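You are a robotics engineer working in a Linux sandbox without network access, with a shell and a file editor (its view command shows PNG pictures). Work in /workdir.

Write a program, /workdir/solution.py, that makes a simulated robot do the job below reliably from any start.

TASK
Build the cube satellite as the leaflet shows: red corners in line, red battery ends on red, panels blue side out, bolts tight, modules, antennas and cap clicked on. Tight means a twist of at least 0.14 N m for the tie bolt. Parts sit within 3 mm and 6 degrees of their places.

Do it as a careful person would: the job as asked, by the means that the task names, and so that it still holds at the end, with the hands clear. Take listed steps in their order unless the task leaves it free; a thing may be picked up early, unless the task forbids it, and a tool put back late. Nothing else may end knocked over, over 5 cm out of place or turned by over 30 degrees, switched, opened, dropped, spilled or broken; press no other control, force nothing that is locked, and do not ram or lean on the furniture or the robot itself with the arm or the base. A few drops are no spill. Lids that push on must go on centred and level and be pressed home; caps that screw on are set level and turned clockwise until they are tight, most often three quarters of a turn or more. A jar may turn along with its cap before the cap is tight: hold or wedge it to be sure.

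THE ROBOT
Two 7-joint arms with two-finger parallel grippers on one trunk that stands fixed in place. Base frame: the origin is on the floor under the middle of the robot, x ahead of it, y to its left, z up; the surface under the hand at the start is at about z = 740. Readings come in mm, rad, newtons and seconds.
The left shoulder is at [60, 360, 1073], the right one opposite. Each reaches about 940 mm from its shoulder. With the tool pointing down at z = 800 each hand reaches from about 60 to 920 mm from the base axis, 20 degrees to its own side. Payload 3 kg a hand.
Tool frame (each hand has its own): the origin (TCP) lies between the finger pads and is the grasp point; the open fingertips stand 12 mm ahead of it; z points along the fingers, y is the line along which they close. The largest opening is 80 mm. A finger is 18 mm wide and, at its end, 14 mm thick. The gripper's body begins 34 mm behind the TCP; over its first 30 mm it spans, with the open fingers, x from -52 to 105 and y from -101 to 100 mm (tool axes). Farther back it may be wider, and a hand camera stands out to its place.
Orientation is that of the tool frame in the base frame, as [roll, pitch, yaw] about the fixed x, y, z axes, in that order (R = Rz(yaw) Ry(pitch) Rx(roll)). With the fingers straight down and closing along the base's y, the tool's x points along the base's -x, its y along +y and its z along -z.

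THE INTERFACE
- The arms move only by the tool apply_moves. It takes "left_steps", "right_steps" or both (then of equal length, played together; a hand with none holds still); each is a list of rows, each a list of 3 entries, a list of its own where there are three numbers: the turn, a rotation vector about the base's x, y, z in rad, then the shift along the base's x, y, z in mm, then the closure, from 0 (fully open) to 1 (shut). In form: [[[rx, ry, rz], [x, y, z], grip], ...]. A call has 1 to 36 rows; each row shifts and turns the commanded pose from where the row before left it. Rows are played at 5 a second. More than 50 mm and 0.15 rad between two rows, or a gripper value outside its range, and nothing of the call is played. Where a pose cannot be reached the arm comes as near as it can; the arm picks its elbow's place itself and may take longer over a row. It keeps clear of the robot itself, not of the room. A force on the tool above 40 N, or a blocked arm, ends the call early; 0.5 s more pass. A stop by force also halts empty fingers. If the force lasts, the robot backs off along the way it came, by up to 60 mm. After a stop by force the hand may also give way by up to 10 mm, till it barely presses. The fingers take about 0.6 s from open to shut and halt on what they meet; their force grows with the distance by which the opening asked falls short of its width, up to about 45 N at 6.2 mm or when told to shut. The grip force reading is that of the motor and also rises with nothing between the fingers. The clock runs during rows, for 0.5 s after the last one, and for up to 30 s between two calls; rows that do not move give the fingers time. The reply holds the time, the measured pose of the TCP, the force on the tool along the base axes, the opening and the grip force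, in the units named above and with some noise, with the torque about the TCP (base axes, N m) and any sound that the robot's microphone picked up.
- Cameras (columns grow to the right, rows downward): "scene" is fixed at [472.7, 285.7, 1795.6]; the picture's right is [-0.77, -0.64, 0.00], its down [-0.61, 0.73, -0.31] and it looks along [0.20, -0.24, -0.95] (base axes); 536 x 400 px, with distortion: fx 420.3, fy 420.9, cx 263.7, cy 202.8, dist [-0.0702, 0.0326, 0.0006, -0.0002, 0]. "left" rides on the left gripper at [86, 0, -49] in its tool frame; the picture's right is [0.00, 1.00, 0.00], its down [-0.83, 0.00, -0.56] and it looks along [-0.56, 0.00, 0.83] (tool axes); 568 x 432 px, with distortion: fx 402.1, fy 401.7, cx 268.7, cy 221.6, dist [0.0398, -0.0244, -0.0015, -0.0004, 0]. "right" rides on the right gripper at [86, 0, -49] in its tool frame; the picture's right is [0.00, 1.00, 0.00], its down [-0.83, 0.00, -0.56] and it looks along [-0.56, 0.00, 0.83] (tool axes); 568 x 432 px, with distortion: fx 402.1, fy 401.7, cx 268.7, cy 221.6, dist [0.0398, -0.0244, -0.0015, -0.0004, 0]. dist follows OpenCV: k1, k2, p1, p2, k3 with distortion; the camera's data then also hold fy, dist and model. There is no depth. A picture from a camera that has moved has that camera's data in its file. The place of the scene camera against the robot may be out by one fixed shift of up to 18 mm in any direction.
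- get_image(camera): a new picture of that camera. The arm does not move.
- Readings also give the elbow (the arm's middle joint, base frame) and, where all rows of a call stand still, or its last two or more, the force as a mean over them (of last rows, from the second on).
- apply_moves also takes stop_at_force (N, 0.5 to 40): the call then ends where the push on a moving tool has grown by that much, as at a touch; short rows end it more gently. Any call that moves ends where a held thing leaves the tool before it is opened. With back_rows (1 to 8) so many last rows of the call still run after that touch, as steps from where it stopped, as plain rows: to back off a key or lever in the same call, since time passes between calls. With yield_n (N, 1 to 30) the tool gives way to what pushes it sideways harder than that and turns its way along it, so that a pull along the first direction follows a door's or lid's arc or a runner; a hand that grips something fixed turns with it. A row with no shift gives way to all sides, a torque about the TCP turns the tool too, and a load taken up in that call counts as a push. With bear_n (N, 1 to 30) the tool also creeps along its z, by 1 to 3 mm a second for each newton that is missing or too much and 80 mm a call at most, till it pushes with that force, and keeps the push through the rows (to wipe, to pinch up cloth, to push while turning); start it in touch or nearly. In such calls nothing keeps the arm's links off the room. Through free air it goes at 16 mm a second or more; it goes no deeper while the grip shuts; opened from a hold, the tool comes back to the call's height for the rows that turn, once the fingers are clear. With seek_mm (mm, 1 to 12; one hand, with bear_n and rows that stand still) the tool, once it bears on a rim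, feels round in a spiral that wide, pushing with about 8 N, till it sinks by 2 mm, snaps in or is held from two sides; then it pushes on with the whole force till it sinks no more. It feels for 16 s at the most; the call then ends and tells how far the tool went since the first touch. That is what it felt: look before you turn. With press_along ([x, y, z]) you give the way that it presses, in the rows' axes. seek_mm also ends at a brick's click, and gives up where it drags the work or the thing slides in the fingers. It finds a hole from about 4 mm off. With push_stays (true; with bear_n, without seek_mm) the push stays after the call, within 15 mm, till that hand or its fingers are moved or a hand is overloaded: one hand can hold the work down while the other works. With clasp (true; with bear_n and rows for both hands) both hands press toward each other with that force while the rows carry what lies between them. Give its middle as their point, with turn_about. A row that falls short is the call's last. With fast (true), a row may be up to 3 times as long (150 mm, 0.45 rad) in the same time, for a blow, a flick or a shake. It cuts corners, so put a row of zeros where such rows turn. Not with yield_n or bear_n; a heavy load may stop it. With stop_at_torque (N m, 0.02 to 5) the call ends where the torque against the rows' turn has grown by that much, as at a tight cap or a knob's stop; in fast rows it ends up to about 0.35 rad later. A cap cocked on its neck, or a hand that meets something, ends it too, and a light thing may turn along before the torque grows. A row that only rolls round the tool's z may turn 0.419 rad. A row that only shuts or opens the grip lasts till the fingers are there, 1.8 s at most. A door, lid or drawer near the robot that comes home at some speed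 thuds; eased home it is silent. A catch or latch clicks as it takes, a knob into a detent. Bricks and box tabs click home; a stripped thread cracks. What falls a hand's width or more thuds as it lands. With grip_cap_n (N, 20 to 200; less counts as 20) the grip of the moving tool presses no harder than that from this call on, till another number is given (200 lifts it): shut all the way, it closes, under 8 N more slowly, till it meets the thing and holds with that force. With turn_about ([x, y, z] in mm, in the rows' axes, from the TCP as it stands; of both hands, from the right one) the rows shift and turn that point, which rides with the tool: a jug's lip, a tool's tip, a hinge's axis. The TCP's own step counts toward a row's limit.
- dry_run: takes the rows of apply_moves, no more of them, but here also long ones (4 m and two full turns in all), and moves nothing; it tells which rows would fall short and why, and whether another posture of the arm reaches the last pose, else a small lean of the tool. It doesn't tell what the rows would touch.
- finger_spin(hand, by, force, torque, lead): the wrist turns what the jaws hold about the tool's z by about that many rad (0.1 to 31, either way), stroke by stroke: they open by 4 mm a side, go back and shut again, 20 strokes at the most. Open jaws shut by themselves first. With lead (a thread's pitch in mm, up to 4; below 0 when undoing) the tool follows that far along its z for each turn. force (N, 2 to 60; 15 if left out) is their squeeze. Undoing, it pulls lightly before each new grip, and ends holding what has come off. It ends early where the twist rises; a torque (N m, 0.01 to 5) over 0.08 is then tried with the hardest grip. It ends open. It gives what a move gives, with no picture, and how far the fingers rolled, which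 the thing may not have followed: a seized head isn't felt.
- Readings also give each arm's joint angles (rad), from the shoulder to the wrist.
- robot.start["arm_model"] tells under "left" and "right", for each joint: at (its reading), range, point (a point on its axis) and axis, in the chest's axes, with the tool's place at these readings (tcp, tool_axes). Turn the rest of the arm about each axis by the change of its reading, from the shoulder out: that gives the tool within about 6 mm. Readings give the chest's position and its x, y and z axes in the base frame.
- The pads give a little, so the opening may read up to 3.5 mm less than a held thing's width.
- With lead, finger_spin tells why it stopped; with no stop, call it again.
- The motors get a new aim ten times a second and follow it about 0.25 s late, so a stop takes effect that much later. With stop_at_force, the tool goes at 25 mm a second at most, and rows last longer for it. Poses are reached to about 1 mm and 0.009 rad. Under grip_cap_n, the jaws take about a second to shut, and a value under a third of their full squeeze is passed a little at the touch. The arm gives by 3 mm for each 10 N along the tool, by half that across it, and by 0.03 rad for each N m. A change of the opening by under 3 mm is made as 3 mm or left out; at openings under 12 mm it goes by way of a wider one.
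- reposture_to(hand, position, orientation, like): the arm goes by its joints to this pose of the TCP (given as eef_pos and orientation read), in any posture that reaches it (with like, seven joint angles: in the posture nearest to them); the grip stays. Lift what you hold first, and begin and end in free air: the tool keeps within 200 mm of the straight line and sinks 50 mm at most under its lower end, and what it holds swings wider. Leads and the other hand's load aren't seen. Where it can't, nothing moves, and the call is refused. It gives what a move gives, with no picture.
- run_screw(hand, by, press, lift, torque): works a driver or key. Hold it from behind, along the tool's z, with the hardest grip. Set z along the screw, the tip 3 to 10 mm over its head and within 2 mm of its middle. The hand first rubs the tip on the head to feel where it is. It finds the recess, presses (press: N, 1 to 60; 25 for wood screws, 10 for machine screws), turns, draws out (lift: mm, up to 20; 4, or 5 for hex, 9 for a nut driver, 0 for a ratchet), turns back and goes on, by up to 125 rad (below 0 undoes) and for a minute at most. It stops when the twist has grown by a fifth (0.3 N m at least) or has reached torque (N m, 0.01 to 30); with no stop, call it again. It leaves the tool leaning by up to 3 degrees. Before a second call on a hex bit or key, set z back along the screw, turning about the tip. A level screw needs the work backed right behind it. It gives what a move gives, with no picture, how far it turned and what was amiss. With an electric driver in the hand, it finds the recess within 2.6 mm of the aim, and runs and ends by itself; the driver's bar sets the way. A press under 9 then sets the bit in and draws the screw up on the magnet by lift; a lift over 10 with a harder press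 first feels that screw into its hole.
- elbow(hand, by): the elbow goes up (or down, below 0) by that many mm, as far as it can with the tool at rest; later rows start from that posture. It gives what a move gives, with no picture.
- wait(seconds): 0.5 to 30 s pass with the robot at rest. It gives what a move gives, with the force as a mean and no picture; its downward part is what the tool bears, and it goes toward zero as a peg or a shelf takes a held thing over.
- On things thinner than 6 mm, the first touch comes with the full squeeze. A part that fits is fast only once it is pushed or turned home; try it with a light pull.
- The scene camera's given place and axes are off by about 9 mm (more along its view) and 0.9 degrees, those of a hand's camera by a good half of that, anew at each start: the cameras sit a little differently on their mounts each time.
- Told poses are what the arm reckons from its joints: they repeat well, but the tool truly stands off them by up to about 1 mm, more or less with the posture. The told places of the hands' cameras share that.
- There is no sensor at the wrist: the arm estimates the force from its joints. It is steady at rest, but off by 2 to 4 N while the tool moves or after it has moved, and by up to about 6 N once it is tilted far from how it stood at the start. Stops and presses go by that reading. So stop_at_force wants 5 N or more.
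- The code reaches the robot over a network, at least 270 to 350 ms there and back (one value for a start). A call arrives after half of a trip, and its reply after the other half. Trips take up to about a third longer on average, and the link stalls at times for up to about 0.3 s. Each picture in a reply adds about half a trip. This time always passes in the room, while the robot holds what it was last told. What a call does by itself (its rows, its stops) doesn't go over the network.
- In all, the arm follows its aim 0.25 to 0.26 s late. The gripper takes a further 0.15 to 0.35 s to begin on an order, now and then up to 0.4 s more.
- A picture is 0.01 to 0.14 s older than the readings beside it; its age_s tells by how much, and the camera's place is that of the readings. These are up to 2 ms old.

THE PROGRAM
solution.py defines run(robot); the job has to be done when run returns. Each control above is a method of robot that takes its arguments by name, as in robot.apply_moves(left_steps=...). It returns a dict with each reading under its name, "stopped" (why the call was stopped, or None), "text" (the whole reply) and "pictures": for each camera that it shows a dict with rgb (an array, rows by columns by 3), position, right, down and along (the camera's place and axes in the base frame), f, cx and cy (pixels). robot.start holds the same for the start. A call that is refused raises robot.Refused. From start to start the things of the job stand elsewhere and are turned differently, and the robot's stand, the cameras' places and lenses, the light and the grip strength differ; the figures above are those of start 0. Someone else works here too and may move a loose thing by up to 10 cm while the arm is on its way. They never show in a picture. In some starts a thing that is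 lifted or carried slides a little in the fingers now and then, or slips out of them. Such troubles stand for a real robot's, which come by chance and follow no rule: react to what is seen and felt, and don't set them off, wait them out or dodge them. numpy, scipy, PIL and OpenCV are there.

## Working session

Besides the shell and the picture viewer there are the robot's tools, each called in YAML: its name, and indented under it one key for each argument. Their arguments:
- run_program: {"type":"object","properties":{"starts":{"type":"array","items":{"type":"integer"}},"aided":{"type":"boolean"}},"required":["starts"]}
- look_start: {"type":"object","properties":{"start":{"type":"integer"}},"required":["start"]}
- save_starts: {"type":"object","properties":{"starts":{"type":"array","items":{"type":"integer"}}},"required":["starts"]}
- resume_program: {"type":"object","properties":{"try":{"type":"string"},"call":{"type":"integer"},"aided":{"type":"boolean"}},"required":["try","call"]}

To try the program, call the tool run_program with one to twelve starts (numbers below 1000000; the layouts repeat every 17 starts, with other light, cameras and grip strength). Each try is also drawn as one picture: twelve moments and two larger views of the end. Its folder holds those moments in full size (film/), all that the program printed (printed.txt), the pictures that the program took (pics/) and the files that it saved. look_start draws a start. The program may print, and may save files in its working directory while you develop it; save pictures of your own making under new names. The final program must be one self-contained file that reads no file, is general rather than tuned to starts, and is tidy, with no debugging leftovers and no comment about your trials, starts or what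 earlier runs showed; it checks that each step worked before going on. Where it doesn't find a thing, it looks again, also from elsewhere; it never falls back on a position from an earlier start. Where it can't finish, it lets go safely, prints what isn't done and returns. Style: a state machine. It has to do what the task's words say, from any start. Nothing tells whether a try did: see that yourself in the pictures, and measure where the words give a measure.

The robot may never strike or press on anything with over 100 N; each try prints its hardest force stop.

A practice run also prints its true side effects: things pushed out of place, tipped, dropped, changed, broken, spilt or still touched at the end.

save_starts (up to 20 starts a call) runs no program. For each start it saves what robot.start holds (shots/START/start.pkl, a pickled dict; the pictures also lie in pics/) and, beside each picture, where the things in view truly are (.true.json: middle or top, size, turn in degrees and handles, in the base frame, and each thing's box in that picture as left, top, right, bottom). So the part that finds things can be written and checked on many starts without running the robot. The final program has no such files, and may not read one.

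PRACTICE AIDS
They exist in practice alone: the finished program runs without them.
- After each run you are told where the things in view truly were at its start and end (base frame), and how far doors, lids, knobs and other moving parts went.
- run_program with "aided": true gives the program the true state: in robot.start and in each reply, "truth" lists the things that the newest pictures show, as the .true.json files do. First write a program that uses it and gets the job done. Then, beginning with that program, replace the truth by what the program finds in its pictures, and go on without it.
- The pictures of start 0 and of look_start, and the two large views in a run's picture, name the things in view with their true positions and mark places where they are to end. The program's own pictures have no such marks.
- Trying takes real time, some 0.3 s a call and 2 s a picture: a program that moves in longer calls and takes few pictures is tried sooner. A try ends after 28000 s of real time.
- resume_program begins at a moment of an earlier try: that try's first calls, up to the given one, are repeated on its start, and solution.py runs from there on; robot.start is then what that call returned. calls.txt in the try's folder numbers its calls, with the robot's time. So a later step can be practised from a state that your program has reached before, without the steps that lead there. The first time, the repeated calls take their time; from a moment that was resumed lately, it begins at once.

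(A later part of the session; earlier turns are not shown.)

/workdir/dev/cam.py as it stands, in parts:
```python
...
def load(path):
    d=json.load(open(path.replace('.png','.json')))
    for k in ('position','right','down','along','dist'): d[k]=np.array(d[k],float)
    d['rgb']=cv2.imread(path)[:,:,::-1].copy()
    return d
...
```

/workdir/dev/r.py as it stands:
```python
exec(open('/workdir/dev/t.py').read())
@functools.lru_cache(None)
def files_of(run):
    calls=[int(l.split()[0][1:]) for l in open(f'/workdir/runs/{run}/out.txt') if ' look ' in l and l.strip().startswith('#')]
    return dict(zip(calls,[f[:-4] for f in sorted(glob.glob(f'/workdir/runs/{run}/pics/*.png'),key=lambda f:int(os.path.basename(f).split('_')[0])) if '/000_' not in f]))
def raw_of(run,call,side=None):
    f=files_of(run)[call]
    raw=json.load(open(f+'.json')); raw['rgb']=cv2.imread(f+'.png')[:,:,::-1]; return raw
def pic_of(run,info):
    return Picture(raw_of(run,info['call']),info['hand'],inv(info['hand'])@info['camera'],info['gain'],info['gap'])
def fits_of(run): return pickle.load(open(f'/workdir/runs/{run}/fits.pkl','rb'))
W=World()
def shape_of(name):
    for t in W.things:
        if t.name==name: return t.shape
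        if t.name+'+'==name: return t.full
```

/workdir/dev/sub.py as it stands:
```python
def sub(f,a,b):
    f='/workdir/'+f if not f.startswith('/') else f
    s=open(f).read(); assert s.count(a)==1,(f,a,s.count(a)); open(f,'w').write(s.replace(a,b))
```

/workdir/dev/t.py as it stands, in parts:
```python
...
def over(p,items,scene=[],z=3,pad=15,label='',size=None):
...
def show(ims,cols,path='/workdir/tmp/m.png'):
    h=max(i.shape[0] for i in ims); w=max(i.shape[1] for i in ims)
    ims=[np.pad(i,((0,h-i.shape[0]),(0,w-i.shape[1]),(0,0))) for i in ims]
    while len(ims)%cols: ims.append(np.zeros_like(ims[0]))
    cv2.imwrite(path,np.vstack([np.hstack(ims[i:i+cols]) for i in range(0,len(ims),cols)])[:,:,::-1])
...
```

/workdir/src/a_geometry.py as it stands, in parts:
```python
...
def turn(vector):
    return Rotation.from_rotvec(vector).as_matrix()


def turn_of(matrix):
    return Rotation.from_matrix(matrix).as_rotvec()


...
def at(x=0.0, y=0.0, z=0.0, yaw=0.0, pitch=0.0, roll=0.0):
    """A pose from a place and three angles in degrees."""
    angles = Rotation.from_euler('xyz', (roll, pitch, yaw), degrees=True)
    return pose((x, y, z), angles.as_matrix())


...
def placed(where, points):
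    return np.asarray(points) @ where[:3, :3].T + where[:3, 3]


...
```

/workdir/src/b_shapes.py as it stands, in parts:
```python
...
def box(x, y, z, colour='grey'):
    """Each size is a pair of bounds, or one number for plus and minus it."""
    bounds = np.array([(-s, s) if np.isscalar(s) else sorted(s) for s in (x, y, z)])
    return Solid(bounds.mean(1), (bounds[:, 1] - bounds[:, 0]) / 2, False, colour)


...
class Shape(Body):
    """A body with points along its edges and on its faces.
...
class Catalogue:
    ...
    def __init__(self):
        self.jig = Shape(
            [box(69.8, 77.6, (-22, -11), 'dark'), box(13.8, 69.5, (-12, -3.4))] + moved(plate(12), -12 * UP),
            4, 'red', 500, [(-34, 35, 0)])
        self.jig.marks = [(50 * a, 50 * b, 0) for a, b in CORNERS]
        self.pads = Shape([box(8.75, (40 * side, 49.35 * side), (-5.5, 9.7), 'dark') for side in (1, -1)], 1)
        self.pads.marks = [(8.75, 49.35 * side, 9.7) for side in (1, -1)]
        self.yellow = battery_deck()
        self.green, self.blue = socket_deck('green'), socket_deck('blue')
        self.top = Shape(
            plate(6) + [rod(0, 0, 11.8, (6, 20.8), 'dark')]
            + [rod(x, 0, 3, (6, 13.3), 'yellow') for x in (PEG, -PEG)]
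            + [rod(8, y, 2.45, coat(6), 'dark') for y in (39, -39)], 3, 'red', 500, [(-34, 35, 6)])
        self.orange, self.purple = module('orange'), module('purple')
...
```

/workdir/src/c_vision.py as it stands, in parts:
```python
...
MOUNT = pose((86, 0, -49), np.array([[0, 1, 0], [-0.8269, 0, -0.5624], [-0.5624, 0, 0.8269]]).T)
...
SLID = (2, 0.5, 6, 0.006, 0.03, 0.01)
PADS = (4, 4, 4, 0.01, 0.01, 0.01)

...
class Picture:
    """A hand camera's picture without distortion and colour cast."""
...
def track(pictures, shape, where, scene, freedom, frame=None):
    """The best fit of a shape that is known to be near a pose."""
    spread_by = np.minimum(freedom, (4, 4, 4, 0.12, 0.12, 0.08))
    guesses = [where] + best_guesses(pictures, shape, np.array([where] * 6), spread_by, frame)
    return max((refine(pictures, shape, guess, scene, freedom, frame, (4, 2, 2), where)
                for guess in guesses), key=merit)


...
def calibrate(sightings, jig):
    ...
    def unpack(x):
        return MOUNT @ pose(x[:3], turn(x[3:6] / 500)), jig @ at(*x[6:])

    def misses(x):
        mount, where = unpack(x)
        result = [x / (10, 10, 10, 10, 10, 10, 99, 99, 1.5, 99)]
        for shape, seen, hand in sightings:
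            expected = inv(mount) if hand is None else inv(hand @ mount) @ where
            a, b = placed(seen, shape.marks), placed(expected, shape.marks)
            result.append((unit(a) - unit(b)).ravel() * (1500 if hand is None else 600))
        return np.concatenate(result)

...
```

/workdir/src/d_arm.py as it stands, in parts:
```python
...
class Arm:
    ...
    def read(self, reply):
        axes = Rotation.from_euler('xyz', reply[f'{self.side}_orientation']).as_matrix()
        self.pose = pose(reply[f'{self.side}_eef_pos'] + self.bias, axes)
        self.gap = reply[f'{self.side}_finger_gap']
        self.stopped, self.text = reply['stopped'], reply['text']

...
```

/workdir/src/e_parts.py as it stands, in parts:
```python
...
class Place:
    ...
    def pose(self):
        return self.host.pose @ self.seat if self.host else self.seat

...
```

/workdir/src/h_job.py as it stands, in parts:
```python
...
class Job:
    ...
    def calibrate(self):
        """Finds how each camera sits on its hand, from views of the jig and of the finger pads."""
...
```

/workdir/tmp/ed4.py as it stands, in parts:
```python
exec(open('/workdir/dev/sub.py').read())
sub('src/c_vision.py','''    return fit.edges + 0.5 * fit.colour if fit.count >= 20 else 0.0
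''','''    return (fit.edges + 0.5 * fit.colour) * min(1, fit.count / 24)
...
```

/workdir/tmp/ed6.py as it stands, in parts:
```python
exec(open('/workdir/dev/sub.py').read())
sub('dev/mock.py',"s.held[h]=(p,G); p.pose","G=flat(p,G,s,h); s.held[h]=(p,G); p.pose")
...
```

```bash
cd /workdir; python3 -c "
exec(open('dev/r.py').read())
for k in (3,5,6,7):
    R=pickle.load(open(f'tmp/mount_024_start{k}.pkl','rb'))
    for s in R: print(k,s,(R[s]-MOUNT)[:3,3],1000*turn_of(MOUNT[:3,:3].T@R[s][:3,:3]))
"; sed -n 1,62p runs/026_start6/out.txt | grep -v "^      #.* n[0-9]" | cut -c1-150
```

```text
3 left [ 3.29 -2.83  6.7 ] [ 1.17 -2.4  -2.4 ]
3 right [-2.28 -0.38 -3.41] [ 4.94 -9.9  -1.31]
5 left [ 5.29  2.8  -2.19] [7.29 1.72 2.81]
5 right [-2.26  2.79 -4.63] [-3.83  0.74  6.52]
6 left [-0.92  4.15  0.07] [-2.04  5.33 -7.71]
6 right [ 2.21  0.18 -4.09] [ 4.88  1.61 -6.33]
7 left [ 0.73 -1.64  5.93] [ 5.6  -1.36  1.34]
7 right [ 2.39  1.91 -2.63] [  3.2  -11.15   8.06]
FIND_JIG t0 cpu1 rt2 tries 0 
      #1 look l (579.2 168.6 1074.5 y-0 l0)
    [0] search jig (769.3 91.5 759.3 y-0.7 t0.5) e0.88 c0.77 n421 1.2s
    [0] search jig (966.3 313.2 770.7 y-80.0 t2.7) e0.43 c0.35 n376 1.2s
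CALIBRATE t0 cpu3 rt7 tries 0 
      #4 look l (757.8 72.0 917.5 y59 l10)
    [1] search jig (773.4 94.9 763.0 y-0.3 t0.3) e0.85 c0.69 n399 0.5s
    [1] search jig (1005.0 44.7 757.9 y3.3 t2.0) e0.52 c0.37 n75 0.5s
      #6 look l (657.4 1.3 933.7 y15 l-12)
    [3] search jig (771.5 94.2 761.7 y-0.2 t0.7) e0.84 c0.53 n448 0.9s
    [3] search jig (945.7 281.1 770.3 y140.5 t1.2) e0.52 c0.37 n247 0.9s
      #8 look l (725.7 95.1 905.9 y-6 l4)
    [5] search jig (767.7 94.8 762.9 y-0.6 t0.3) e0.86 c0.76 n407 0.4s
      #10 look l (749.4 147.8 927.1 y-17 l12)
    [7] search jig (766.0 95.7 763.9 y-0.5 t0.5) e0.84 c0.77 n414 0.5s
      #12 look l (675.0 193.2 932.2 y-62 l-12)
    [9] search jig (764.6 97.8 760.3 y-0.7 t0.5) e0.92 c0.71 n447 0.6s
    [9] search jig (649.4 -124.4 764.5 y-0.6 t2.5) e0.37 c0.20 n330 0.6s
      #14 look l (773.7 113.3 918.5 y-101 l10)
    [11] search jig (764.8 102.1 762.7 y-0.7 t0.3) e0.90 c0.69 n397 0.6s
    [11] search jig (993.6 44.8 757.7 y7.3 t0.8) e0.39 c0.36 n154 0.6s
    [13] track None (-0.4 0.4 0.4 y-0.0 t0.3) e0.67 c0.73 n147 d[-0.4  0.4  0.4] 0.1s
      #17 look r (729.5 -67.7 933.3 y69 l-12)
    [14] search jig (1016.5 145.1 749.5 y117.3 t3.1) e0.47 c0.42 n368 1.0s
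    [14] search jig (1035.3 290.3 750.9 y-37.7 t2.2) e0.46 c0.39 n259 1.0s
      #19 look r (724.8 60.9 900.3 y48 l-4)
    [15] search jig (772.0 102.7 760.1 y-0.3 t0.4) e0.93 c0.34 n448 0.9s
    [15] search jig (1015.7 59.4 755.6 y6.8 t2.7) e0.81 c0.33 n77 0.9s
      #21 look r (700.5 99.0 905.0 y36 l-12)
    [17] search jig (772.8 102.0 759.9 y-0.3 t0.5) e0.90 c0.72 n395 1.6s
    [17] search jig (1029.0 31.2 764.1 y8.4 t0.3) e0.59 c0.61 n123 1.6s
      #23 look r (615.8 111.0 932.2 y-5 l-12)
    [19] search jig (774.4 98.9 759.0 y-0.5 t0.4) e1.00 c0.77 n407 1.9s
    [19] search jig (1020.6 293.6 747.5 y126.4 t2.0) e0.59 c0.45 n253 1.9s
      #25 look r (652.8 75.4 915.5 y2 l-12)
    [21] search jig (774.2 99.9 759.2 y-0.5 t0.4) e0.95 c0.73 n407 1.4s
    [21] search jig (957.4 285.2 768.0 y131.0 t1.5) e0.59 c0.46 n270 1.4s
      #27 look r (767.5 16.8 901.5 y88 l-12)
    [23] search jig (770.2 104.4 759.7 y-0.2 t0.6) e0.97 c0.68 n389 1.4s
    [23] search jig (586.2 479.3 745.0 y-74.8 t1.4) e0.65 c0.55 n205 1.4s
    [25] track None (1.5 0.1 -0.4 y0.0 t0.1) e0.60 c0.66 n126 d[ 1.5  0.1 -0.4] 0.1s
  mount left [-0.95  4.06  0.22] [-1.44  5.89 -7.09] jig (769.9 99.8 762.0 y-0.1 t0.0) bias [0.   0.   0.19]
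  mount right [ 1.76  0.17 -1.07] [10.6   2.93 -4.06] jig (769.9 99.8 762.0 y-0.1 t0.0) bias [ 0.41 -1.05  3.58]
SURVEY t61 cpu15 rt99 tries 0 
      #29 look r (607.1 -147.5 958.9 y21 l10)
    [26] search cradle+ (628.6 -70.8 740.0 y0.1 t90.0) e0.90 c0.96 n296 0.4s
    [26] search cradle+ (628.6 -70.8 740.1 y0.1 t90.0) e0.90 c0.95 n296 0.4s
```

```bash
cd /workdir; n=$(grep -n "plan green" runs/026_start7/out.txt | head -1 | cut -d: -f1); sed -n "$n,$((n+100))p" runs/026_start7/out.txt | grep -v "^[A-Z]" | cut -c1-170 | awk '!/track green/ || !(c++%3) || 1' | grep -v "d\[.* [3-9]\.[0-9]\]" | head -72
```

```text
  plan green deck (671.5 433.6 740.0 y-0.5 t0.0) left cost 0.3 w 20 pick (683.5 433.5 761.5 y-91 l-0) put (780.9 100.1 810.6 y-90 l-0) to (768.8 100.1 789.1 y-0.1 t0.1) F
      #107 l n14 (682.8 434.0 807.4 y-91 l-0) gap 31.8 gf 0 F [0, -1, 3]
      #108 look l (682.8 434.0 807.4 y-91 l-0)
    [133] track green deck (671.9 433.6 739.7 y-0.6 t0.0) e0.72 c0.80 n578 d[ 0.4  0.  -0.3] 0.3s
  truth [673.0, 433.0, 757.0] -91.0 0 mine [671.9 433.6 755.7]
      #109 l n2 (683.2 433.9 797.6 y-91 l0) gap 31.8 gf 0 F [1, 1, 4]
      #110 l n9 f7 (683.9 433.8 761.5 y-91 l0) gap 31.8 gf 0 F [1, 1, 3]
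      #111 l n3 (683.8 433.8 761.5 y-90 l0) gap 19.6 gf 39 F [1, 1, 4]
      #112 l n2 (683.5 433.6 768.6 y-90 l-0) gap 19.6 gf 39 F [0, 3, 0]
  held (671.5 433.3 746.8 y-0.2 t0.1) in hand [ -0.35 -12.     5.8 ] feeler 0
      #113 l n16 (780.8 100.0 824.6 y-90 l0) gap 19.6 gf 39 F [1, 1, 1]
      #114 look l (780.8 100.0 824.6 y-90 l0)
    [134] track green deck (768.8 99.8 802.8 y-0.3 t0.2) e0.58 c0.92 n250 d[0.  0.1 0.1] 0.1s
    [135] track green deck (768.9 99.8 802.8 y-0.3 t0.2) e0.59 c0.92 n249 d[0.  0.1 0.1] 0.2s
    [137] track yellow deck (767.9 100.4 762.0 y-1.1 t0.1) e0.55 c0.76 n278 d[-0.9  0.3  0.9] 0.1s
  held (768.8 99.8 802.8 y-0.3 t0.2) in hand [ -0.29 -11.92   5.75] feeler 0
  truth [770.0, 100.0, 820.0] -91.0 0 mine [768.9  99.8 818.8]
      #115 l n3 (780.3 99.9 819.2 y-91 l0) gap 19.6 gf 39 F [1, 2, 2]
      #116 l n8 f6 (780.8 100.0 814.5 y-91 l-0) gap 19.6 gf 39 F [2, 1, 4] stopped in row 7 (left hand): the force on the tool changed by as much as was asked; the comman
      #117 l n4 (780.3 99.7 825.5 y-91 l-0) gap 19.6 gf 39 F [1, 1, 2]
  lowered BLOCKED h 13.7
      #118 look l (780.3 99.7 825.5 y-91 l-0)
    [138] track green deck (768.2 99.5 803.7 y-1.1 t0.4) e0.56 c0.92 n250 d[ 0. -0.  0.] 0.1s
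    [139] track green deck (768.2 99.6 803.7 y-1.1 t0.4) e0.54 c0.92 n251 d[-0.  0. -0.] 0.1s
    [140] track green deck (768.3 99.9 798.0 y-0.8 t0.6) e0.42 c0.83 n280 d[0.1 0.3 0.3] 0.1s
    [141] track yellow deck (768.0 100.4 762.0 y-1.6 t0.0) e0.53 c0.85 n290 d[0.1 0.  0. ] 0.1s
  held (768.2 99.5 803.7 y-1.1 t0.4) in hand [ -0.36 -11.95   5.77] feeler 1
  truth [769.0, 100.0, 821.0] -91.0 0 mine [768.3  99.5 819.7]
      #119 l n3 (779.6 101.1 819.4 y-91 l-0) gap 19.6 gf 39 F [2, 0, 2]
      #120 l n8 f6 (780.3 100.8 816.4 y-92 l-1) gap 19.6 gf 39 F [2, 0, 1] stopped in row 6 (left hand): the force on the tool changed by as much as was asked; the comman
      #121 l n3 (779.1 100.6 825.3 y-92 l0) gap 19.6 gf 39 F [2, 0, -2]
  lowered BLOCKED h 13.5
      #122 look l (779.1 100.6 825.3 y-92 l0)
    [142] track green deck (767.3 100.7 803.5 y-1.6 t0.3) e0.59 c0.93 n249 d[0.  0.  0.1] 0.1s
    [143] track green deck (767.3 100.7 803.4 y-1.5 t0.4) e0.56 c0.93 n248 d[0. 0. 0.] 0.2s
    [145] track yellow deck (768.4 100.1 761.5 y-1.0 t0.0) e0.60 c0.71 n275 d[ 0.4 -0.3 -0.5] 0.1s
  held (767.3 100.7 803.5 y-1.6 t0.3) in hand [ -0.35 -11.91   5.75] feeler 2
  truth [768.0, 101.0, 820.0] -92.0 0 mine [767.2 100.6 819.5]
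      #123 l n3 (779.6 99.5 819.1 y-91 l0) gap 19.6 gf 39 F [0, -1, -1]
      #124 l n8 f6 (780.9 99.5 814.6 y-91 l0) gap 19.6 gf 39 F [1, -1, 4] stopped in row 6 (left hand): the force on the tool changed by as much as was asked; the command
      #125 l n4 (779.9 99.6 824.9 y-91 l0) gap 19.6 gf 39 F [2, 0, 0]
  lowered BLOCKED h 13.6
      #126 look l (779.9 99.6 824.9 y-91 l0)
    [146] track green deck (767.9 99.6 803.1 y-1.1 t0.2) e0.55 c0.92 n248 d[0. 0. 0.] 0.1s
    [147] track green deck (767.9 99.6 803.1 y-1.2 t0.3) e0.57 c0.91 n249 d[0. 0. 0.] 0.1s
    [148] track green deck (767.9 99.2 803.1 y-1.3 t0.1) e0.56 c0.93 n250 d[-0.  -0.3  6. ] 0.2s
    [149] track yellow deck (767.9 100.6 762.0 y-1.8 t0.0) e0.52 c0.84 n289 d[-0.5  0.6  0.5] 0.1s
  held (767.9 99.6 803.1 y-1.1 t0.2) in hand [ -0.35 -11.92   5.76] feeler 3
  truth [769.0, 100.0, 820.0] -91.0 0 mine [768.   99.5 819.1]
      #127 l n3 (780.1 101.1 819.2 y-92 l0) gap 19.6 gf 39 F [4, -1, 2]
      #128 l n8 f6 (780.7 101.1 815.3 y-91 l-1) gap 19.6 gf 39 F [5, 0, 3] stopped in row 6 (left hand): the force on the tool changed by as much as was asked; the comman
      #129 l n4 (779.0 101.3 824.8 y-92 l-0) gap 19.6 gf 39 F [2, 2, 0]
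  lowered BLOCKED h 13.0
      #130 look l (779.0 101.3 824.8 y-92 l-0)
    [150] track green deck (767.1 101.1 803.0 y-1.6 t0.4) e0.57 c0.93 n249 d[ 0.  -0.   0.1] 0.1s
    [151] track green deck (767.1 101.1 803.0 y-1.6 t0.4) e0.57 c0.93 n249 d[0.1 0.  0.1] 0.1s
    [152] track green deck (767.0 101.2 802.9 y-1.7 t0.3) e0.55 c0.92 n251 d[-0.  0.  6.] 0.2s
    [153] track yellow deck (768.3 100.1 761.1 y-1.2 t0.1) e0.54 c0.70 n254 d[ 0.4 -0.6 -0.9] 0.1s
  held (767.1 101.1 803.0 y-1.6 t0.4) in hand [ -0.39 -11.91   5.75] feeler 4
  truth [768.0, 102.0, 820.0] -92.0 1 mine [767.1 101.2 819. ]
      #131 l n3 (781.0 100.4 818.4 y-92 l0) gap 19.6 gf 39 F [1, 2, 3]
      #132 l n8 f6 (781.1 100.1 814.8 y-91 l0) gap 19.6 gf 39 F [1, 0, 4] stopped in row 6 (left hand): the force on the tool changed by as much as was asked; the command
      #133 l n3 (781.1 100.3 824.6 y-91 l0) gap 19.6 gf 39 F [0, 0, 1]
  lowered BLOCKED h 13.7
      #134 look l (781.1 100.3 824.6 y-91 l0)
    [154] track green deck (769.1 100.2 802.8 y-1.5 t0.2) e0.57 c0.93 n251 d[ 0.  -0.1  0. ] 0.1s
    [155] track green deck (769.1 100.3 802.8 y-1.6 t0.3) e0.55 c0.93 n251 d[-0.  0. -0.] 0.1s
    [156] track green deck (769.2 100.4 796.9 y-1.3 t0.3) e0.38 c0.84 n280 d[0.1 0.1 0.2] 0.1s
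    [157] track yellow deck (768.7 100.0 761.4 y-0.9 t0.1) e0.56 c0.69 n271 d[ 0.4 -0.1  0.3] 0.1s
  held (769.1 100.2 802.8 y-1.5 t0.2) in hand [ -0.4  -11.93   5.77] feeler 5
  truth [770.0, 101.0, 819.0] -92.0 0 mine [769.2 100.2 818.8]
      #135 l n3 (780.1 100.7 818.7 y-91 l0) gap 19.6 gf 39 F [0, -1, 2]
```

```bash
cd /workdir; cat > dev/c1.py <<'EOF'
import os; os.environ['OMP_NUM_THREADS']=os.environ['OPENBLAS_NUM_THREADS']='1'
exec(open('/workdir/dev/r.py').read())
ims=[]
for k in (3,5,6,7):
    run=f'026_start{k}'; F=fits_of(run); R=pickle.load(open(f'tmp/mount_024_start{k}.pkl','rb'))
    for side in ('left','right'):
        fs_=[f for f in F if f['f']=='refine' and f['shape']=='jig' and f['pics'][0]['side']==side]
        S=[(W.jig.shape,inv(f['pics'][0]['camera'])@f['fits'][0][0],f['pics'][0]['hand']) for f in fs_]; raws=[raw_of(run,f['pics'][0]['call']) for f in fs_]
        jig=at(770,100,762); M0,J0=calibrate(S,jig)
        q=Picture(dict(raws[0],rgb=np.median([r['rgb'] for r in raws],axis=0)),pose(),M0,fs_[0]['pics'][0]['gain'])
        f=track([q],W.pads,np.eye(4),[],PADS)
        M,J=calibrate(S+[(W.pads,inv(M0)@f.pose,None)],jig); B=R[side]
        def err(M): return '%s %s near %s'%((M-B)[:3,3].round(1),(1000*turn_of(B[:3,:3].T@M[:3,:3])).round(0),(placed(M@inv(B),(0,0,30))-(0,0,30)).round(1))
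        print(k,side[0],len(S),'pads e%.2f n%d'%(f.edges,f.count),f.pose[:3,3].round(1),'| jig',err(M0),J0[:3,3].round(1),'| pads',err(M),J[:3,3].round(1))
        print('      per view',[ (h@M@s)[:3,3].round(1).tolist() for _,s,h in S]) if (k,side) in((6,'right'),(5,'right')) else 0
        ims.append(over(q,[(W.pads,f.pose)],z=1.2,pad=10))
show(ims,2)
EOF
python3 dev/c1.py
```

```text
3 l 6 pads e0.60 n75 [-0.4  0.3 -0.1] | jig [-0.5  0.5 -0.2] [ 3. -3.  2.] near [-0.3  0.2  0. ] [770.3  99.9 762. ] | pads [ 0.  -0.1  0.1] [ 0. -1. -0.] near [ 0.  -0.1  0.1] [770.3  99.8 762.1]
3 r 5 pads e0.66 n193 [ 0.1 -0.3 -1. ] | jig [ 0.3 -0.4 -0.9] [-1.  1.  2.] near [ 0.2 -0.3 -1. ] [769.9  99.7 762.8] | pads [ 0.1 -0.1  0. ] [-0.  1.  1.] near [ 0.1 -0.1  0. ] [769.9  99.8 761.9]
5 l 6 pads e0.67 n126 [0.  0.7 0.8] | jig [-0.3  0.8  0.1] [ 4. -5. -6.] near [-0.   0.4  0.5] [770.6  99.8 762.1] | pads [-0.4 -0.1 -0.7] [ 5. -2. -3.] near [-0.  -0.2 -0.3] [770.6  99.8 762.8]
5 r 5 pads e0.59 n225 [-0.3 -0.6  0. ] | jig [-0.7 -1.2 -1.5] [ 4.  4. -5.] near [-0.4 -0.6 -1.2] [771.4  98.2 762. ] | pads [-0.3 -0.8 -1.3] [  2.   2. -13.] near [-0.2 -0.2 -1.2] [771.4  98.2 762.2]
      per view [[771.5, 98.4, 761.8], [771.4, 98.0, 762.5], [771.8, 98.1, 761.9], [771.2, 98.5, 762.3], [771.3, 98.7, 761.7]]
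6 l 6 pads e0.66 n147 [-0.4  0.4  0.4] | jig [-0.6  0.3  0.4] [ 3. -1. -2.] near [-0.4  0.3  0.7] [769.9  99.8 761.1] | pads [-0.  -0.1  0.1] [1. 1. 1.] near [ 0.  -0.   0.2] [769.9  99.8 761.8]
6 r 5 pads e0.60 n126 [ 1.5  0.1 -0.4] | jig [1.3 0.3 3.2] [-1. -0.  2.] near [1.3 0.2 3.1] [769.3 100.5 758.8] | pads [-0.5 -0.   3. ] [6. 1. 3.] near [0.  0.1 3.5] [769.4 100.8 758.4]
      per view [[770.0, 101.6, 757.7], [770.1, 101.0, 758.0], [770.4, 100.5, 757.0], [770.3, 100.7, 757.4], [769.2, 100.5, 758.7]]
7 l 6 pads e0.53 n90 [ 0.5 -0.3  1.8] | jig [ 0.6 -0.1  2.4] [-5. -2.  1.] near [ 0.3 -0.3  2. ] [769.4 100.4 760.4] | pads [-0.1 -0.   0.1] [ 1. -2. -4.] near [-0.1 -0.1  0.2] [769.5 100.5 761.5]
7 r 5 pads e0.73 n163 [ 0.4 -0.6 -0.5] | jig [ 0.3 -1.1 -0.5] [1. 4. 0.] near [ 0.4 -0.7 -0.4] [769.9 100.1 762. ] | pads [-0.2 -0.3 -0.3] [3. 2. 0.] near [ 0.1 -0.1  0. ] [769.8 100.3 761.5]
```

View /workdir/tmp/m.png

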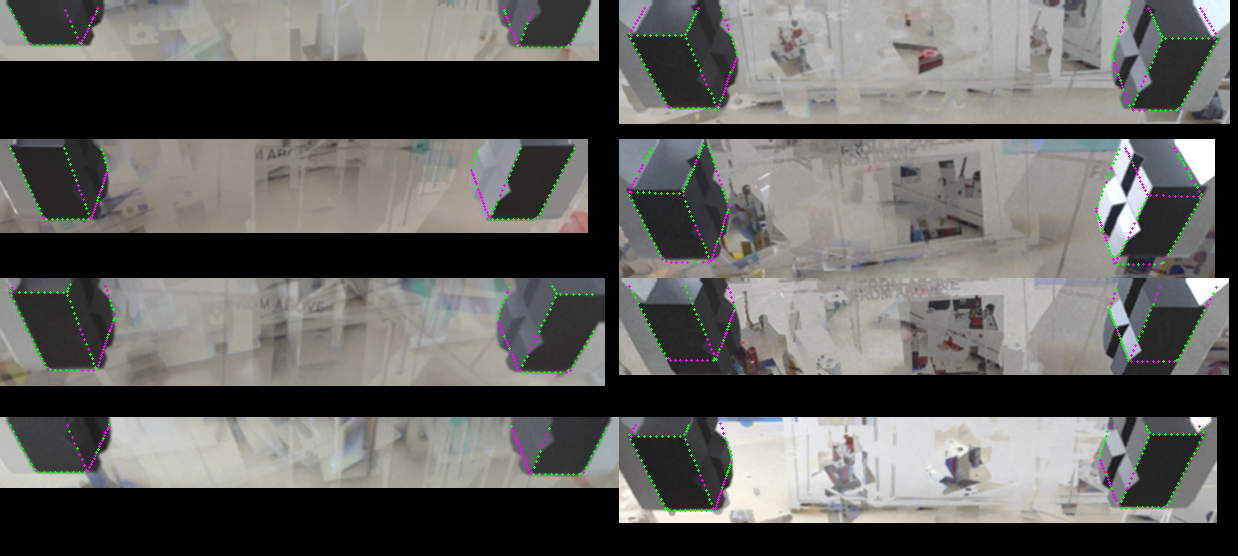

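```bash
cd /workdir; cat > tmp/ed7.py <<'EOF'
exec(open('/workdir/dev/sub.py').read())
sub('src/b_shapes.py',"Shape([box(8.75, (40 * side, 49.35 * side), (-5.5, 9.7), 'dark') for side in (1, -1)], 1)","Shape([box((8.5, 8.75), (40 * side, 49.35 * side), (-5.5, 9.7), 'dark') for side in (1, -1)], 0.7)")
sub('src/c_vision.py',"return MOUNT @ pose(x[:3], turn(x[3:6] / 500)), jig @ at(*x[6:])","return MOUNT @ pose(x[:3], turn(x[3:6] / 500)), jig @ at(x[6], x[7], x[8] / 10, x[9])")
sub('src/c_vision.py',"result = [x / (10, 10, 10, 10, 10, 10, 99, 99, 1.5, 99)]","result = [x / (10, 10, 10, 10, 10, 10, 99, 99, 4, 99)]")
sub('src/c_vision.py',"jig @ at(x[6], x[7], x[8] / 10, x[9])","jig @ at(*x[6:])")
sub('src/c_vision.py',"[x / (10, 10, 10, 10, 10, 10, 99, 99, 4, 99)]","[x / (10, 10, 10, 10, 10, 10, 99, 99, 0.3, 99)]")
sub('src/c_vision.py',"PADS = (4, 4, 4, 0.01, 0.01, 0.01)","PADS = (2, 2, 2, 0.005, 0.005, 0.005)")
EOF
python3 tmp/ed7.py; sed -i "s/^for k in (3,5,6,7):/for r_,k in [(26,3),(26,5),(26,6),(26,7),(24,3),(24,5),(24,6),(24,7),(24,9)]:/; s/run=f'026_start{k}'/run=f'0{r_}_start{k}'/; /per view/d; s/f\['pics'\]\[0\]\['side'\]==side\]/f['pics'][0]['side']==side and f['a'][0]==LOOSE]/" dev/c1.py; python3 dev/c1.py | cut -c1-200
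```

```text
3 l 6 pads e0.83 n136 [-0.3  0.3 -0.1] | jig [-0.5  0.5 -0.2] [ 3. -3.  2.] near [-0.3  0.2  0. ] [770.3  99.9 762. ] | pads [-0.1 -0.1  0.1] [ 1. -0. -0.] near [-0.1 -0.2  0.1] [770.3  99.8 762. ]
3 r 5 pads e0.84 n280 [ 0.4 -0.3 -0.4] | jig [ 0.4 -0.4 -0.2] [-1.  1.  2.] near [ 0.3 -0.3 -0.3] [769.9  99.7 762. ] | pads [ 0.  -0.1  0.1] [-0.  1.  1.] near [-0.  -0.   0.1] [769.9  99.9 762. ]
5 l 6 pads e0.87 n228 [0.1 0.7 0.9] | jig [-0.4  0.8  0.2] [ 4. -5. -6.] near [-0.   0.4  0.5] [770.6  99.8 762. ] | pads [-0.6 -0.1 -0.9] [ 7. -2. -4.] near [-0.1 -0.2 -0.3] [770.6  99.8 762.3]
5 r 5 pads e0.85 n280 [-0.2 -0.8 -1.2] | jig [-0.7 -1.2 -1.4] [ 4.  4. -5.] near [-0.4 -0.6 -1.1] [771.4  98.2 762. ] | pads [-0.4  0.3 -0.2] [ 3. -1. -2.] near [-0.2  0.2  0. ] [771.   98.2 761.4]
6 l 6 pads e0.81 n256 [-0.1  0.4 -0.3] | jig [-0.4  0.4 -0.3] [ 2. -1. -0.] near [-0.2  0.3 -0.1] [769.9  99.8 761.9] | pads [-0.1 -0.1  0.1] [1. 1. 0.] near [-0.1 -0.1  0.2] [769.9  99.8 761.9]
6 r 5 pads e0.89 n280 [1.2 0.1 0.4] | jig [0.9 0.2 0.3] [-1.  0.  2.] near [0.8 0.1 0.2] [769.3 100.5 761.9] | pads [-0.6 -0.3 -0.6] [ 4.  2. -0.] near [-0.2 -0.1 -0.2] [769.5 100.8 762. ]
7 l 6 pads e0.76 n157 [ 0.9 -0.3  0.6] | jig [1.1 0.4 1.3] [-6. -3.  5.] near [ 0.6 -0.2  0.7] [769.4 100.4 761.8] | pads [-0.2  0.1  0.1] [ 0. -2. -2.] near [-0.2 -0.1  0.1] [769.5 100.5 761.8]
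7 r 5 pads e0.88 n280 [ 0.5 -0.6 -0.4] | jig [ 0.3 -1.1 -0.5] [1. 4. 0.] near [ 0.4 -0.7 -0.4] [769.9 100.1 762. ] | pads [-0.2 -0.3 -0.2] [2. 2. 0.] near [-0.  -0.1  0. ] [769.8 100.3 761.9]
3 l 5 pads e0.84 n137 [-1.1 -0.2 -0.2] | jig [-1.4 -0.1 -0.6] [6. 0. 4.] near [-1.  -0.2 -0.1] [770.8 100.  762.1] | pads [ 0.  -0.2  0.2] [-1.  1. -0.] near [-0.  -0.1  0.1] [770.7 100.  762.3]
3 r 3 pads e0.88 n280 [-0.4 -0.5 -0.8] | jig [-0.6 -0.8 -0.9] [4. 3. 2.] near [-0.3 -0.5 -0.6] [769.9  99.9 762. ] | pads [-0.1 -0.3  0.1] [1. 2. 0.] near [-0.  -0.1  0.1] [769.7 100.  761.9]
5 l 5 pads e0.84 n241 [-0.2  0.2  0.8] | jig [-0.7  1.5  0.1] [ 4. -6. 13.] near [-0.3  0.3  0.5] [771.1 100.5 762. ] | pads [-0.5  0.1 -0.8] [ 5. -2.  1.] near [-0.1 -0.1 -0.3] [771.1 100.3 762.1]
5 r 2 pads e0.86 n280 [-0.4 -0.5 -0.5] | jig [-0.9 -0.9 -0.8] [ 4.  4. -5.] near [-0.5 -0.3 -0.5] [770.9  99.  762. ] | pads [-0.4  0.3 -0.3] [ 3. -1. -2.] near [-0.2  0.2 -0. ] [770.5  99.  761.9]
6 l 5 pads e0.79 n256 [-0.3 -0.4 -0.1] | jig [-0.6  0.  -0.2] [ 3. -0. 10.] near [-0.3 -0.3  0.1] [770.6 100.  761.9] | pads [-0.2  0.1  0. ] [ 2. -0.  3.] near [-0.   0.   0.2] [770.5 100.1 762. ]
6 r 1 pads e0.88 n280 [-2.6 -0.5 -0.1] | jig [-3.2 -0.2 -0.8] [ 5. -1.  7.] near [-2.8 -0.4 -0.3] [772.5  99.9 762. ] | pads [-0.5 -0.3 -0.5] [3. 2. 1.] near [-0.2 -0.1 -0.2] [770.2 100.9 762. ]
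7 l 5 pads e0.81 n157 [-0.1  0.3 -0.4] | jig [-0.4  1.2 -0.5] [ 3. -5.  6.] near [-0.2  0.4 -0.2] [769.9 100.9 762. ] | pads [-0.3 -0.3  0.1] [ 1.  0. -4.] near [-0.2 -0.1  0.2] [769.9 100.9 761.9]
7 r 3 pads e0.87 n280 [-0.7 -1.4 -0.6] | jig [-1.  -2.9 -0.9] [ 4.  9. -7.] near [-0.6 -1.7 -0.5] [770.8  99.9 762. ] | pads [-0.1 -0.3 -0. ] [ 1.  2. -1.] near [-0.1 -0.1  0. ] [770.4 100.2 761.9]
9 l 5 pads e0.80 n280 [0.2 0.3 0.1] | jig [-0.1  1.7  0. ] [ 2. -6. 13.] near [-0.   0.6  0.2] [770.1 100.4 761.8] | pads [-0.5  0.4 -0.2] [ 3. -2.  4.] near [-0.2  0.1  0.1] [770.1 100.3 761.8]
9 r 2 pads e0.79 n146 [-0.4 -0.3 -0.4] | jig [-1.1 -0.4 -1.8] [6. 2. 0.] near [-0.7 -0.2 -1.3] [769.9  99.9 762. ] | pads [-0.6  0.3 -1.2] [ 4. -1.  2.] near [-0.3  0.1 -0.8] [769.6  99.7 761.9]
```

View /workdir/tmp/m.png

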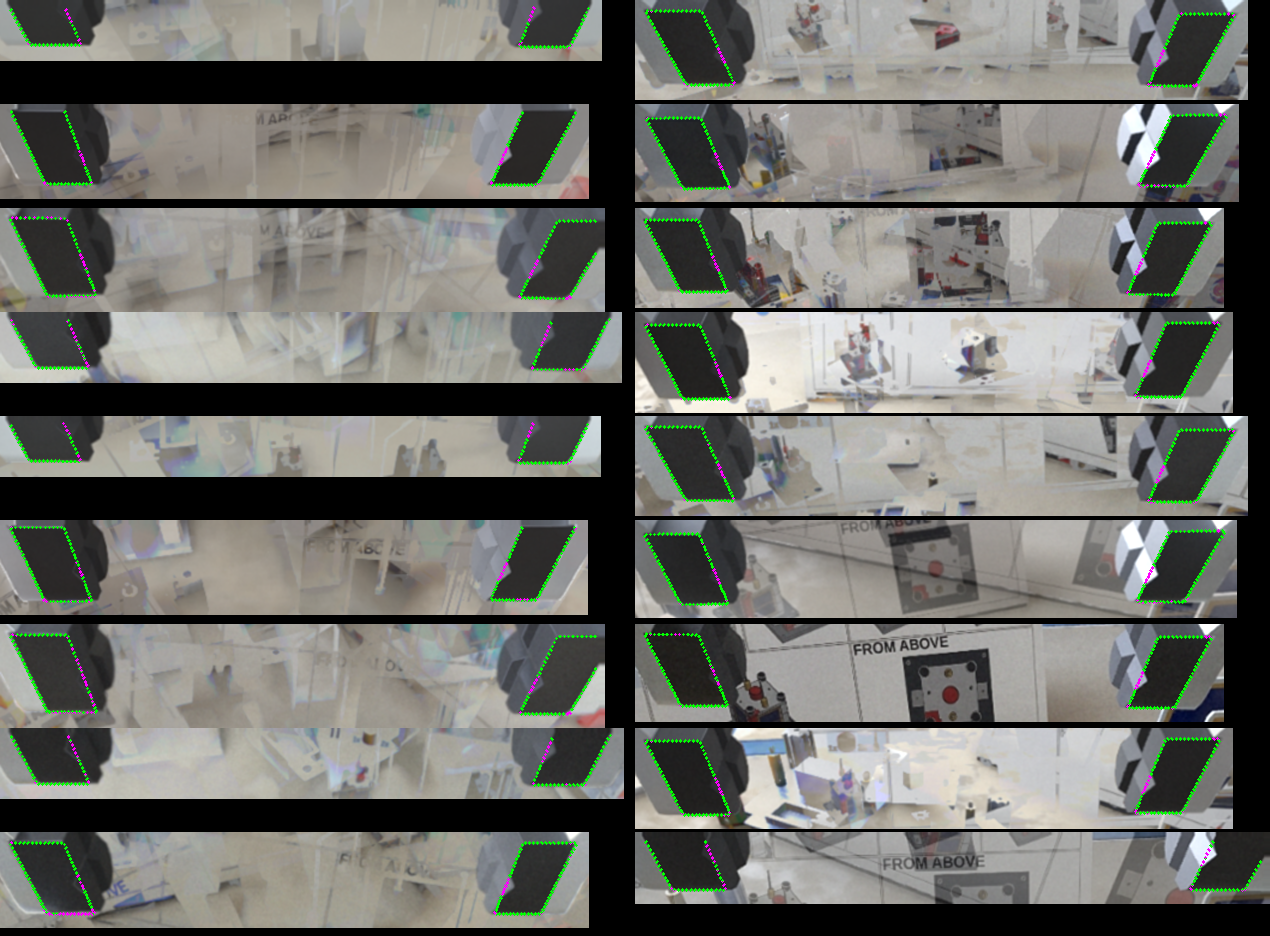

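```bash
cd /workdir; wc -l src/* dev/*.py; cat src/d_arm.py
```

```text
    86 src/a_geometry.py
   246 src/b_shapes.py
   340 src/c_vision.py
   142 src/d_arm.py
   163 src/e_parts.py
   222 src/f_world.py
    57 src/g_hands.py
   465 src/h_job.py
   100 dev/arm0.py
    57 dev/ba1.py
    41 dev/ba2.py
    42 dev/base.py
     6 dev/build.py
    16 dev/c1.py
    10 dev/c2.py
     8 dev/c3.py
    36 dev/cam.py
    12 dev/d1.py
    16 dev/e1.py
    34 dev/e2.py
    23 dev/e3.py
    14 dev/e4.py
    36 dev/e5.py
    17 dev/f1.py
    27 dev/g0.py
    24 dev/g1.py
    18 dev/g2.py
    13 dev/g3.py
    86 dev/hooks.py
    14 dev/l1.py
    14 dev/l2.py
    15 dev/log.py
   136 dev/mock.py
    14 dev/mont.py
    14 dev/p1.py
    16 dev/r.py
    12 dev/sh.py
     3 dev/sub.py
    25 dev/t.py
     7 dev/t1.py
    11 dev/t2.py
    12 dev/t3.py
    26 dev/t4.py
    42 dev/t6.py
    64 dev/vis0.py
    27 dev/x1.py
    10 dev/x2.py
    51 dev/x3.py
    39 dev/x4.py
    32 dev/x5.py
    31 dev/x6.py
    75 dev/x7.py
    16 dev/x8.py
    13 dev/x9.py
  3076 total
# -------------------------------------------------------------------- arms

OPEN = 80.0
PALM = Body([box(21, 101, (-110, -34)), box((-52, 0), 17, (-82, -45)), box((0, 112), 18, (-85, -42)),
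             rod(0, 0, 46, (-207, -110)), rod(0, 0, 65, (-280, -150))])
TABLE_COLOUR = np.array([1, 0.97, 0.91])


class Mishap(Exception):
    """A step did not go as planned."""


class Slip(Mishap):
    """The part has left the fingers."""


class Arm:
    """One arm with its fingers and its camera."""

    def __init__(self, robot, side):
        self.robot, self.side = robot, side
        self.sign = 1 if side == 'left' else -1
        self.shoulder = np.add(robot.start['chest position'], robot.start['arm_model'][side]['point'][0])
        self.home = tool(*(self.shoulder + (340, 160 * self.sign, -70)))
        self.mount, self.bias = MOUNT, np.zeros(3)
        self.read(robot.start)
        self.aim, self.opening, self.parked, self.sounds = self.pose, OPEN, False, ''
        gain = TABLE_COLOUR / np.median(robot.start['pictures'][side]['rgb'].reshape(-1, 3), axis=0).clip(1)
        self.gain = gain / gain.mean()

    def read(self, reply):
        axes = Rotation.from_euler('xyz', reply[f'{self.side}_orientation']).as_matrix()
        self.pose = pose(reply[f'{self.side}_eef_pos'] + self.bias, axes)
        self.gap = reply[f'{self.side}_finger_gap']
        self.stopped, self.text = reply['stopped'], reply['text']

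    def call(self, control, **arguments):
        try:
            self.read(getattr(self.robot, control)(**arguments))
        except self.robot.Refused as refusal:
            raise Mishap(f'{control} was refused: {refusal}') from refusal
        self.sounds += ''.join(line for line in self.text.splitlines() if 'heard' in line)

    def correct_by(self, shift):
        """Adds a shift to all readings of the hand's place from now on."""
        self.bias, self.pose, self.aim = self.bias + shift, shifted(self.pose, shift), shifted(self.aim, shift)

    def heard_click(self):
        """Whether something has clicked since the last time of asking."""
        sounds, self.sounds = self.sounds, ''
        return 'snap' in sounds or 'click' in sounds

    def look(self):
        raw = self.robot.get_image(camera=self.side)['pictures'][self.side]
        return Picture(raw, self.pose, self.mount, self.gain, self.gap)

    def slack(self, hands):
        """How many mm of reach are left at these poses of the hand."""
        along = hands[..., :3, 2]
        wrist = hands[..., :3, 3] - 207 * along - self.shoulder
        axial = (wrist * along).sum(-1)
        return 719 - np.hypot(axial, norm(wrist - axial[..., None] * along, axis=-1) - 88)

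    def roll(self, hands):
        """The hand's yaw as the wrist can take it, and how far that is from the middle of its range."""
        wrist = hands[..., :3, 3] - 207 * hands[..., :3, 2] - self.shoulder
        middle = np.degrees(np.arctan2(wrist[..., 1], wrist[..., 0])) - 45 * self.sign
        yaw = np.degrees(np.arctan2(-hands[..., 1, 0] - hands[..., 0, 1], hands[..., 1, 1] - hands[..., 0, 0]))
        roll = (yaw - middle + 180) % 360 - 180
        return middle + roll, roll

    def strain(self, hands, rise=0.0):
        """How awkward these poses are, also when raised; endless where they are out of reach."""
        slack = np.minimum(self.slack(hands), self.slack(shifted(hands, UP * rise)))
        yaw, roll = self.roll(hands)
        lean = 180 - tilt_of(hands)
        strain = ((lean / 30) ** 2 + np.maximum(20 - slack, 0) / 10 + np.maximum(abs(roll) - 135, 0) / 25
                  + 0.15 * (1 - np.cos(np.radians(yaw))))
        return np.where((slack > 5) & (abs(roll) < 163) & (lean < 55), strain, np.inf)

    def between(self, a, b, step, angle=0.14):
        """Evenly spaced poses after a and up to b."""
        ends = []
        for hand in (a, b):
            yaw = self.roll(hand)[0]
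            lean = turn_of(hand[:3, :3] @ tool(yaw=yaw)[:3, :3].T)
            ends.append(np.r_[hand[:3, 3], lean, yaw])
        change = ends[1] - ends[0]
        turns = norm(change[3:6]) + abs(np.radians(change[6]))
        count = int(np.ceil(max(norm(change[:3]) / step, turns / angle, 1)))
        return [pose(mix[:3], turn(mix[3:6]) @ tool(yaw=mix[6])[:3, :3])
                for mix in np.linspace(*ends, count + 1)[1:]]

    def rows(self, way, step, angle=0.145):
        poses = [self.aim]
        for goal in way:
            poses += self.between(poses[-1], goal, step, angle)
        return [[turn_of(b[:3, :3] @ a[:3, :3].T).tolist(), (b[:3, 3] - a[:3, 3]).tolist(), 1 - self.opening / OPEN]
                for a, b in zip(poses, poses[1:])]

    def reaches(self, *way):
        rows = self.rows(way, 250, 0.7)
        try:
            return 'fall short' not in self.robot.dry_run(**{f'{self.side}_steps': rows})['text']
        except self.robot.Refused:
            return True

    def move(self, *way, step=40, force=None):
        """Goes through the poses. With a force it may end at a touch, and tells whether it did."""
        rows = self.rows(way + way[-1:], step)
        options = {'stop_at_force': force} if force else {}
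        for first in range(0, len(rows), 36):
            self.call('apply_moves', **{f'{self.side}_steps': rows[first:first + 36]}, **options)
            if self.stopped:
                self.aim = self.pose
                if 'left the tool' in self.stopped:
                    raise Slip(self.stopped)
                if force and 'force' in self.stopped:
                    return True
                raise Mishap(self.stopped)
        miss, angle = apart(way[-1], self.pose)
        self.aim = self.pose if miss > 2.5 else halfway(way[-1], self.pose)
        if miss > 6 or angle > 4:
            raise Mishap('the hand did not arrive')
        return False

    def rise(self, by, step=25):
        self.move(shifted(self.aim, UP * by), step=step)

    def jaws(self, opening):
        self.opening = opening
        self.call('apply_moves', **{f'{self.side}_steps': [[[0, 0, 0], [0, 0, 0], 1 - opening / OPEN]] * 3})
        if self.stopped:
            self.aim = self.pose

    def spin(self, by, torque):
        """Turns a bolt clockwise with the fingers, and tells whether it came tight."""
        self.call('finger_spin', hand=self.side, by=by, force=15, torque=torque, lead=1.0)
        self.aim, self.opening = self.pose, min(self.gap, OPEN)
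        return 'rose to the torque' in self.text
```

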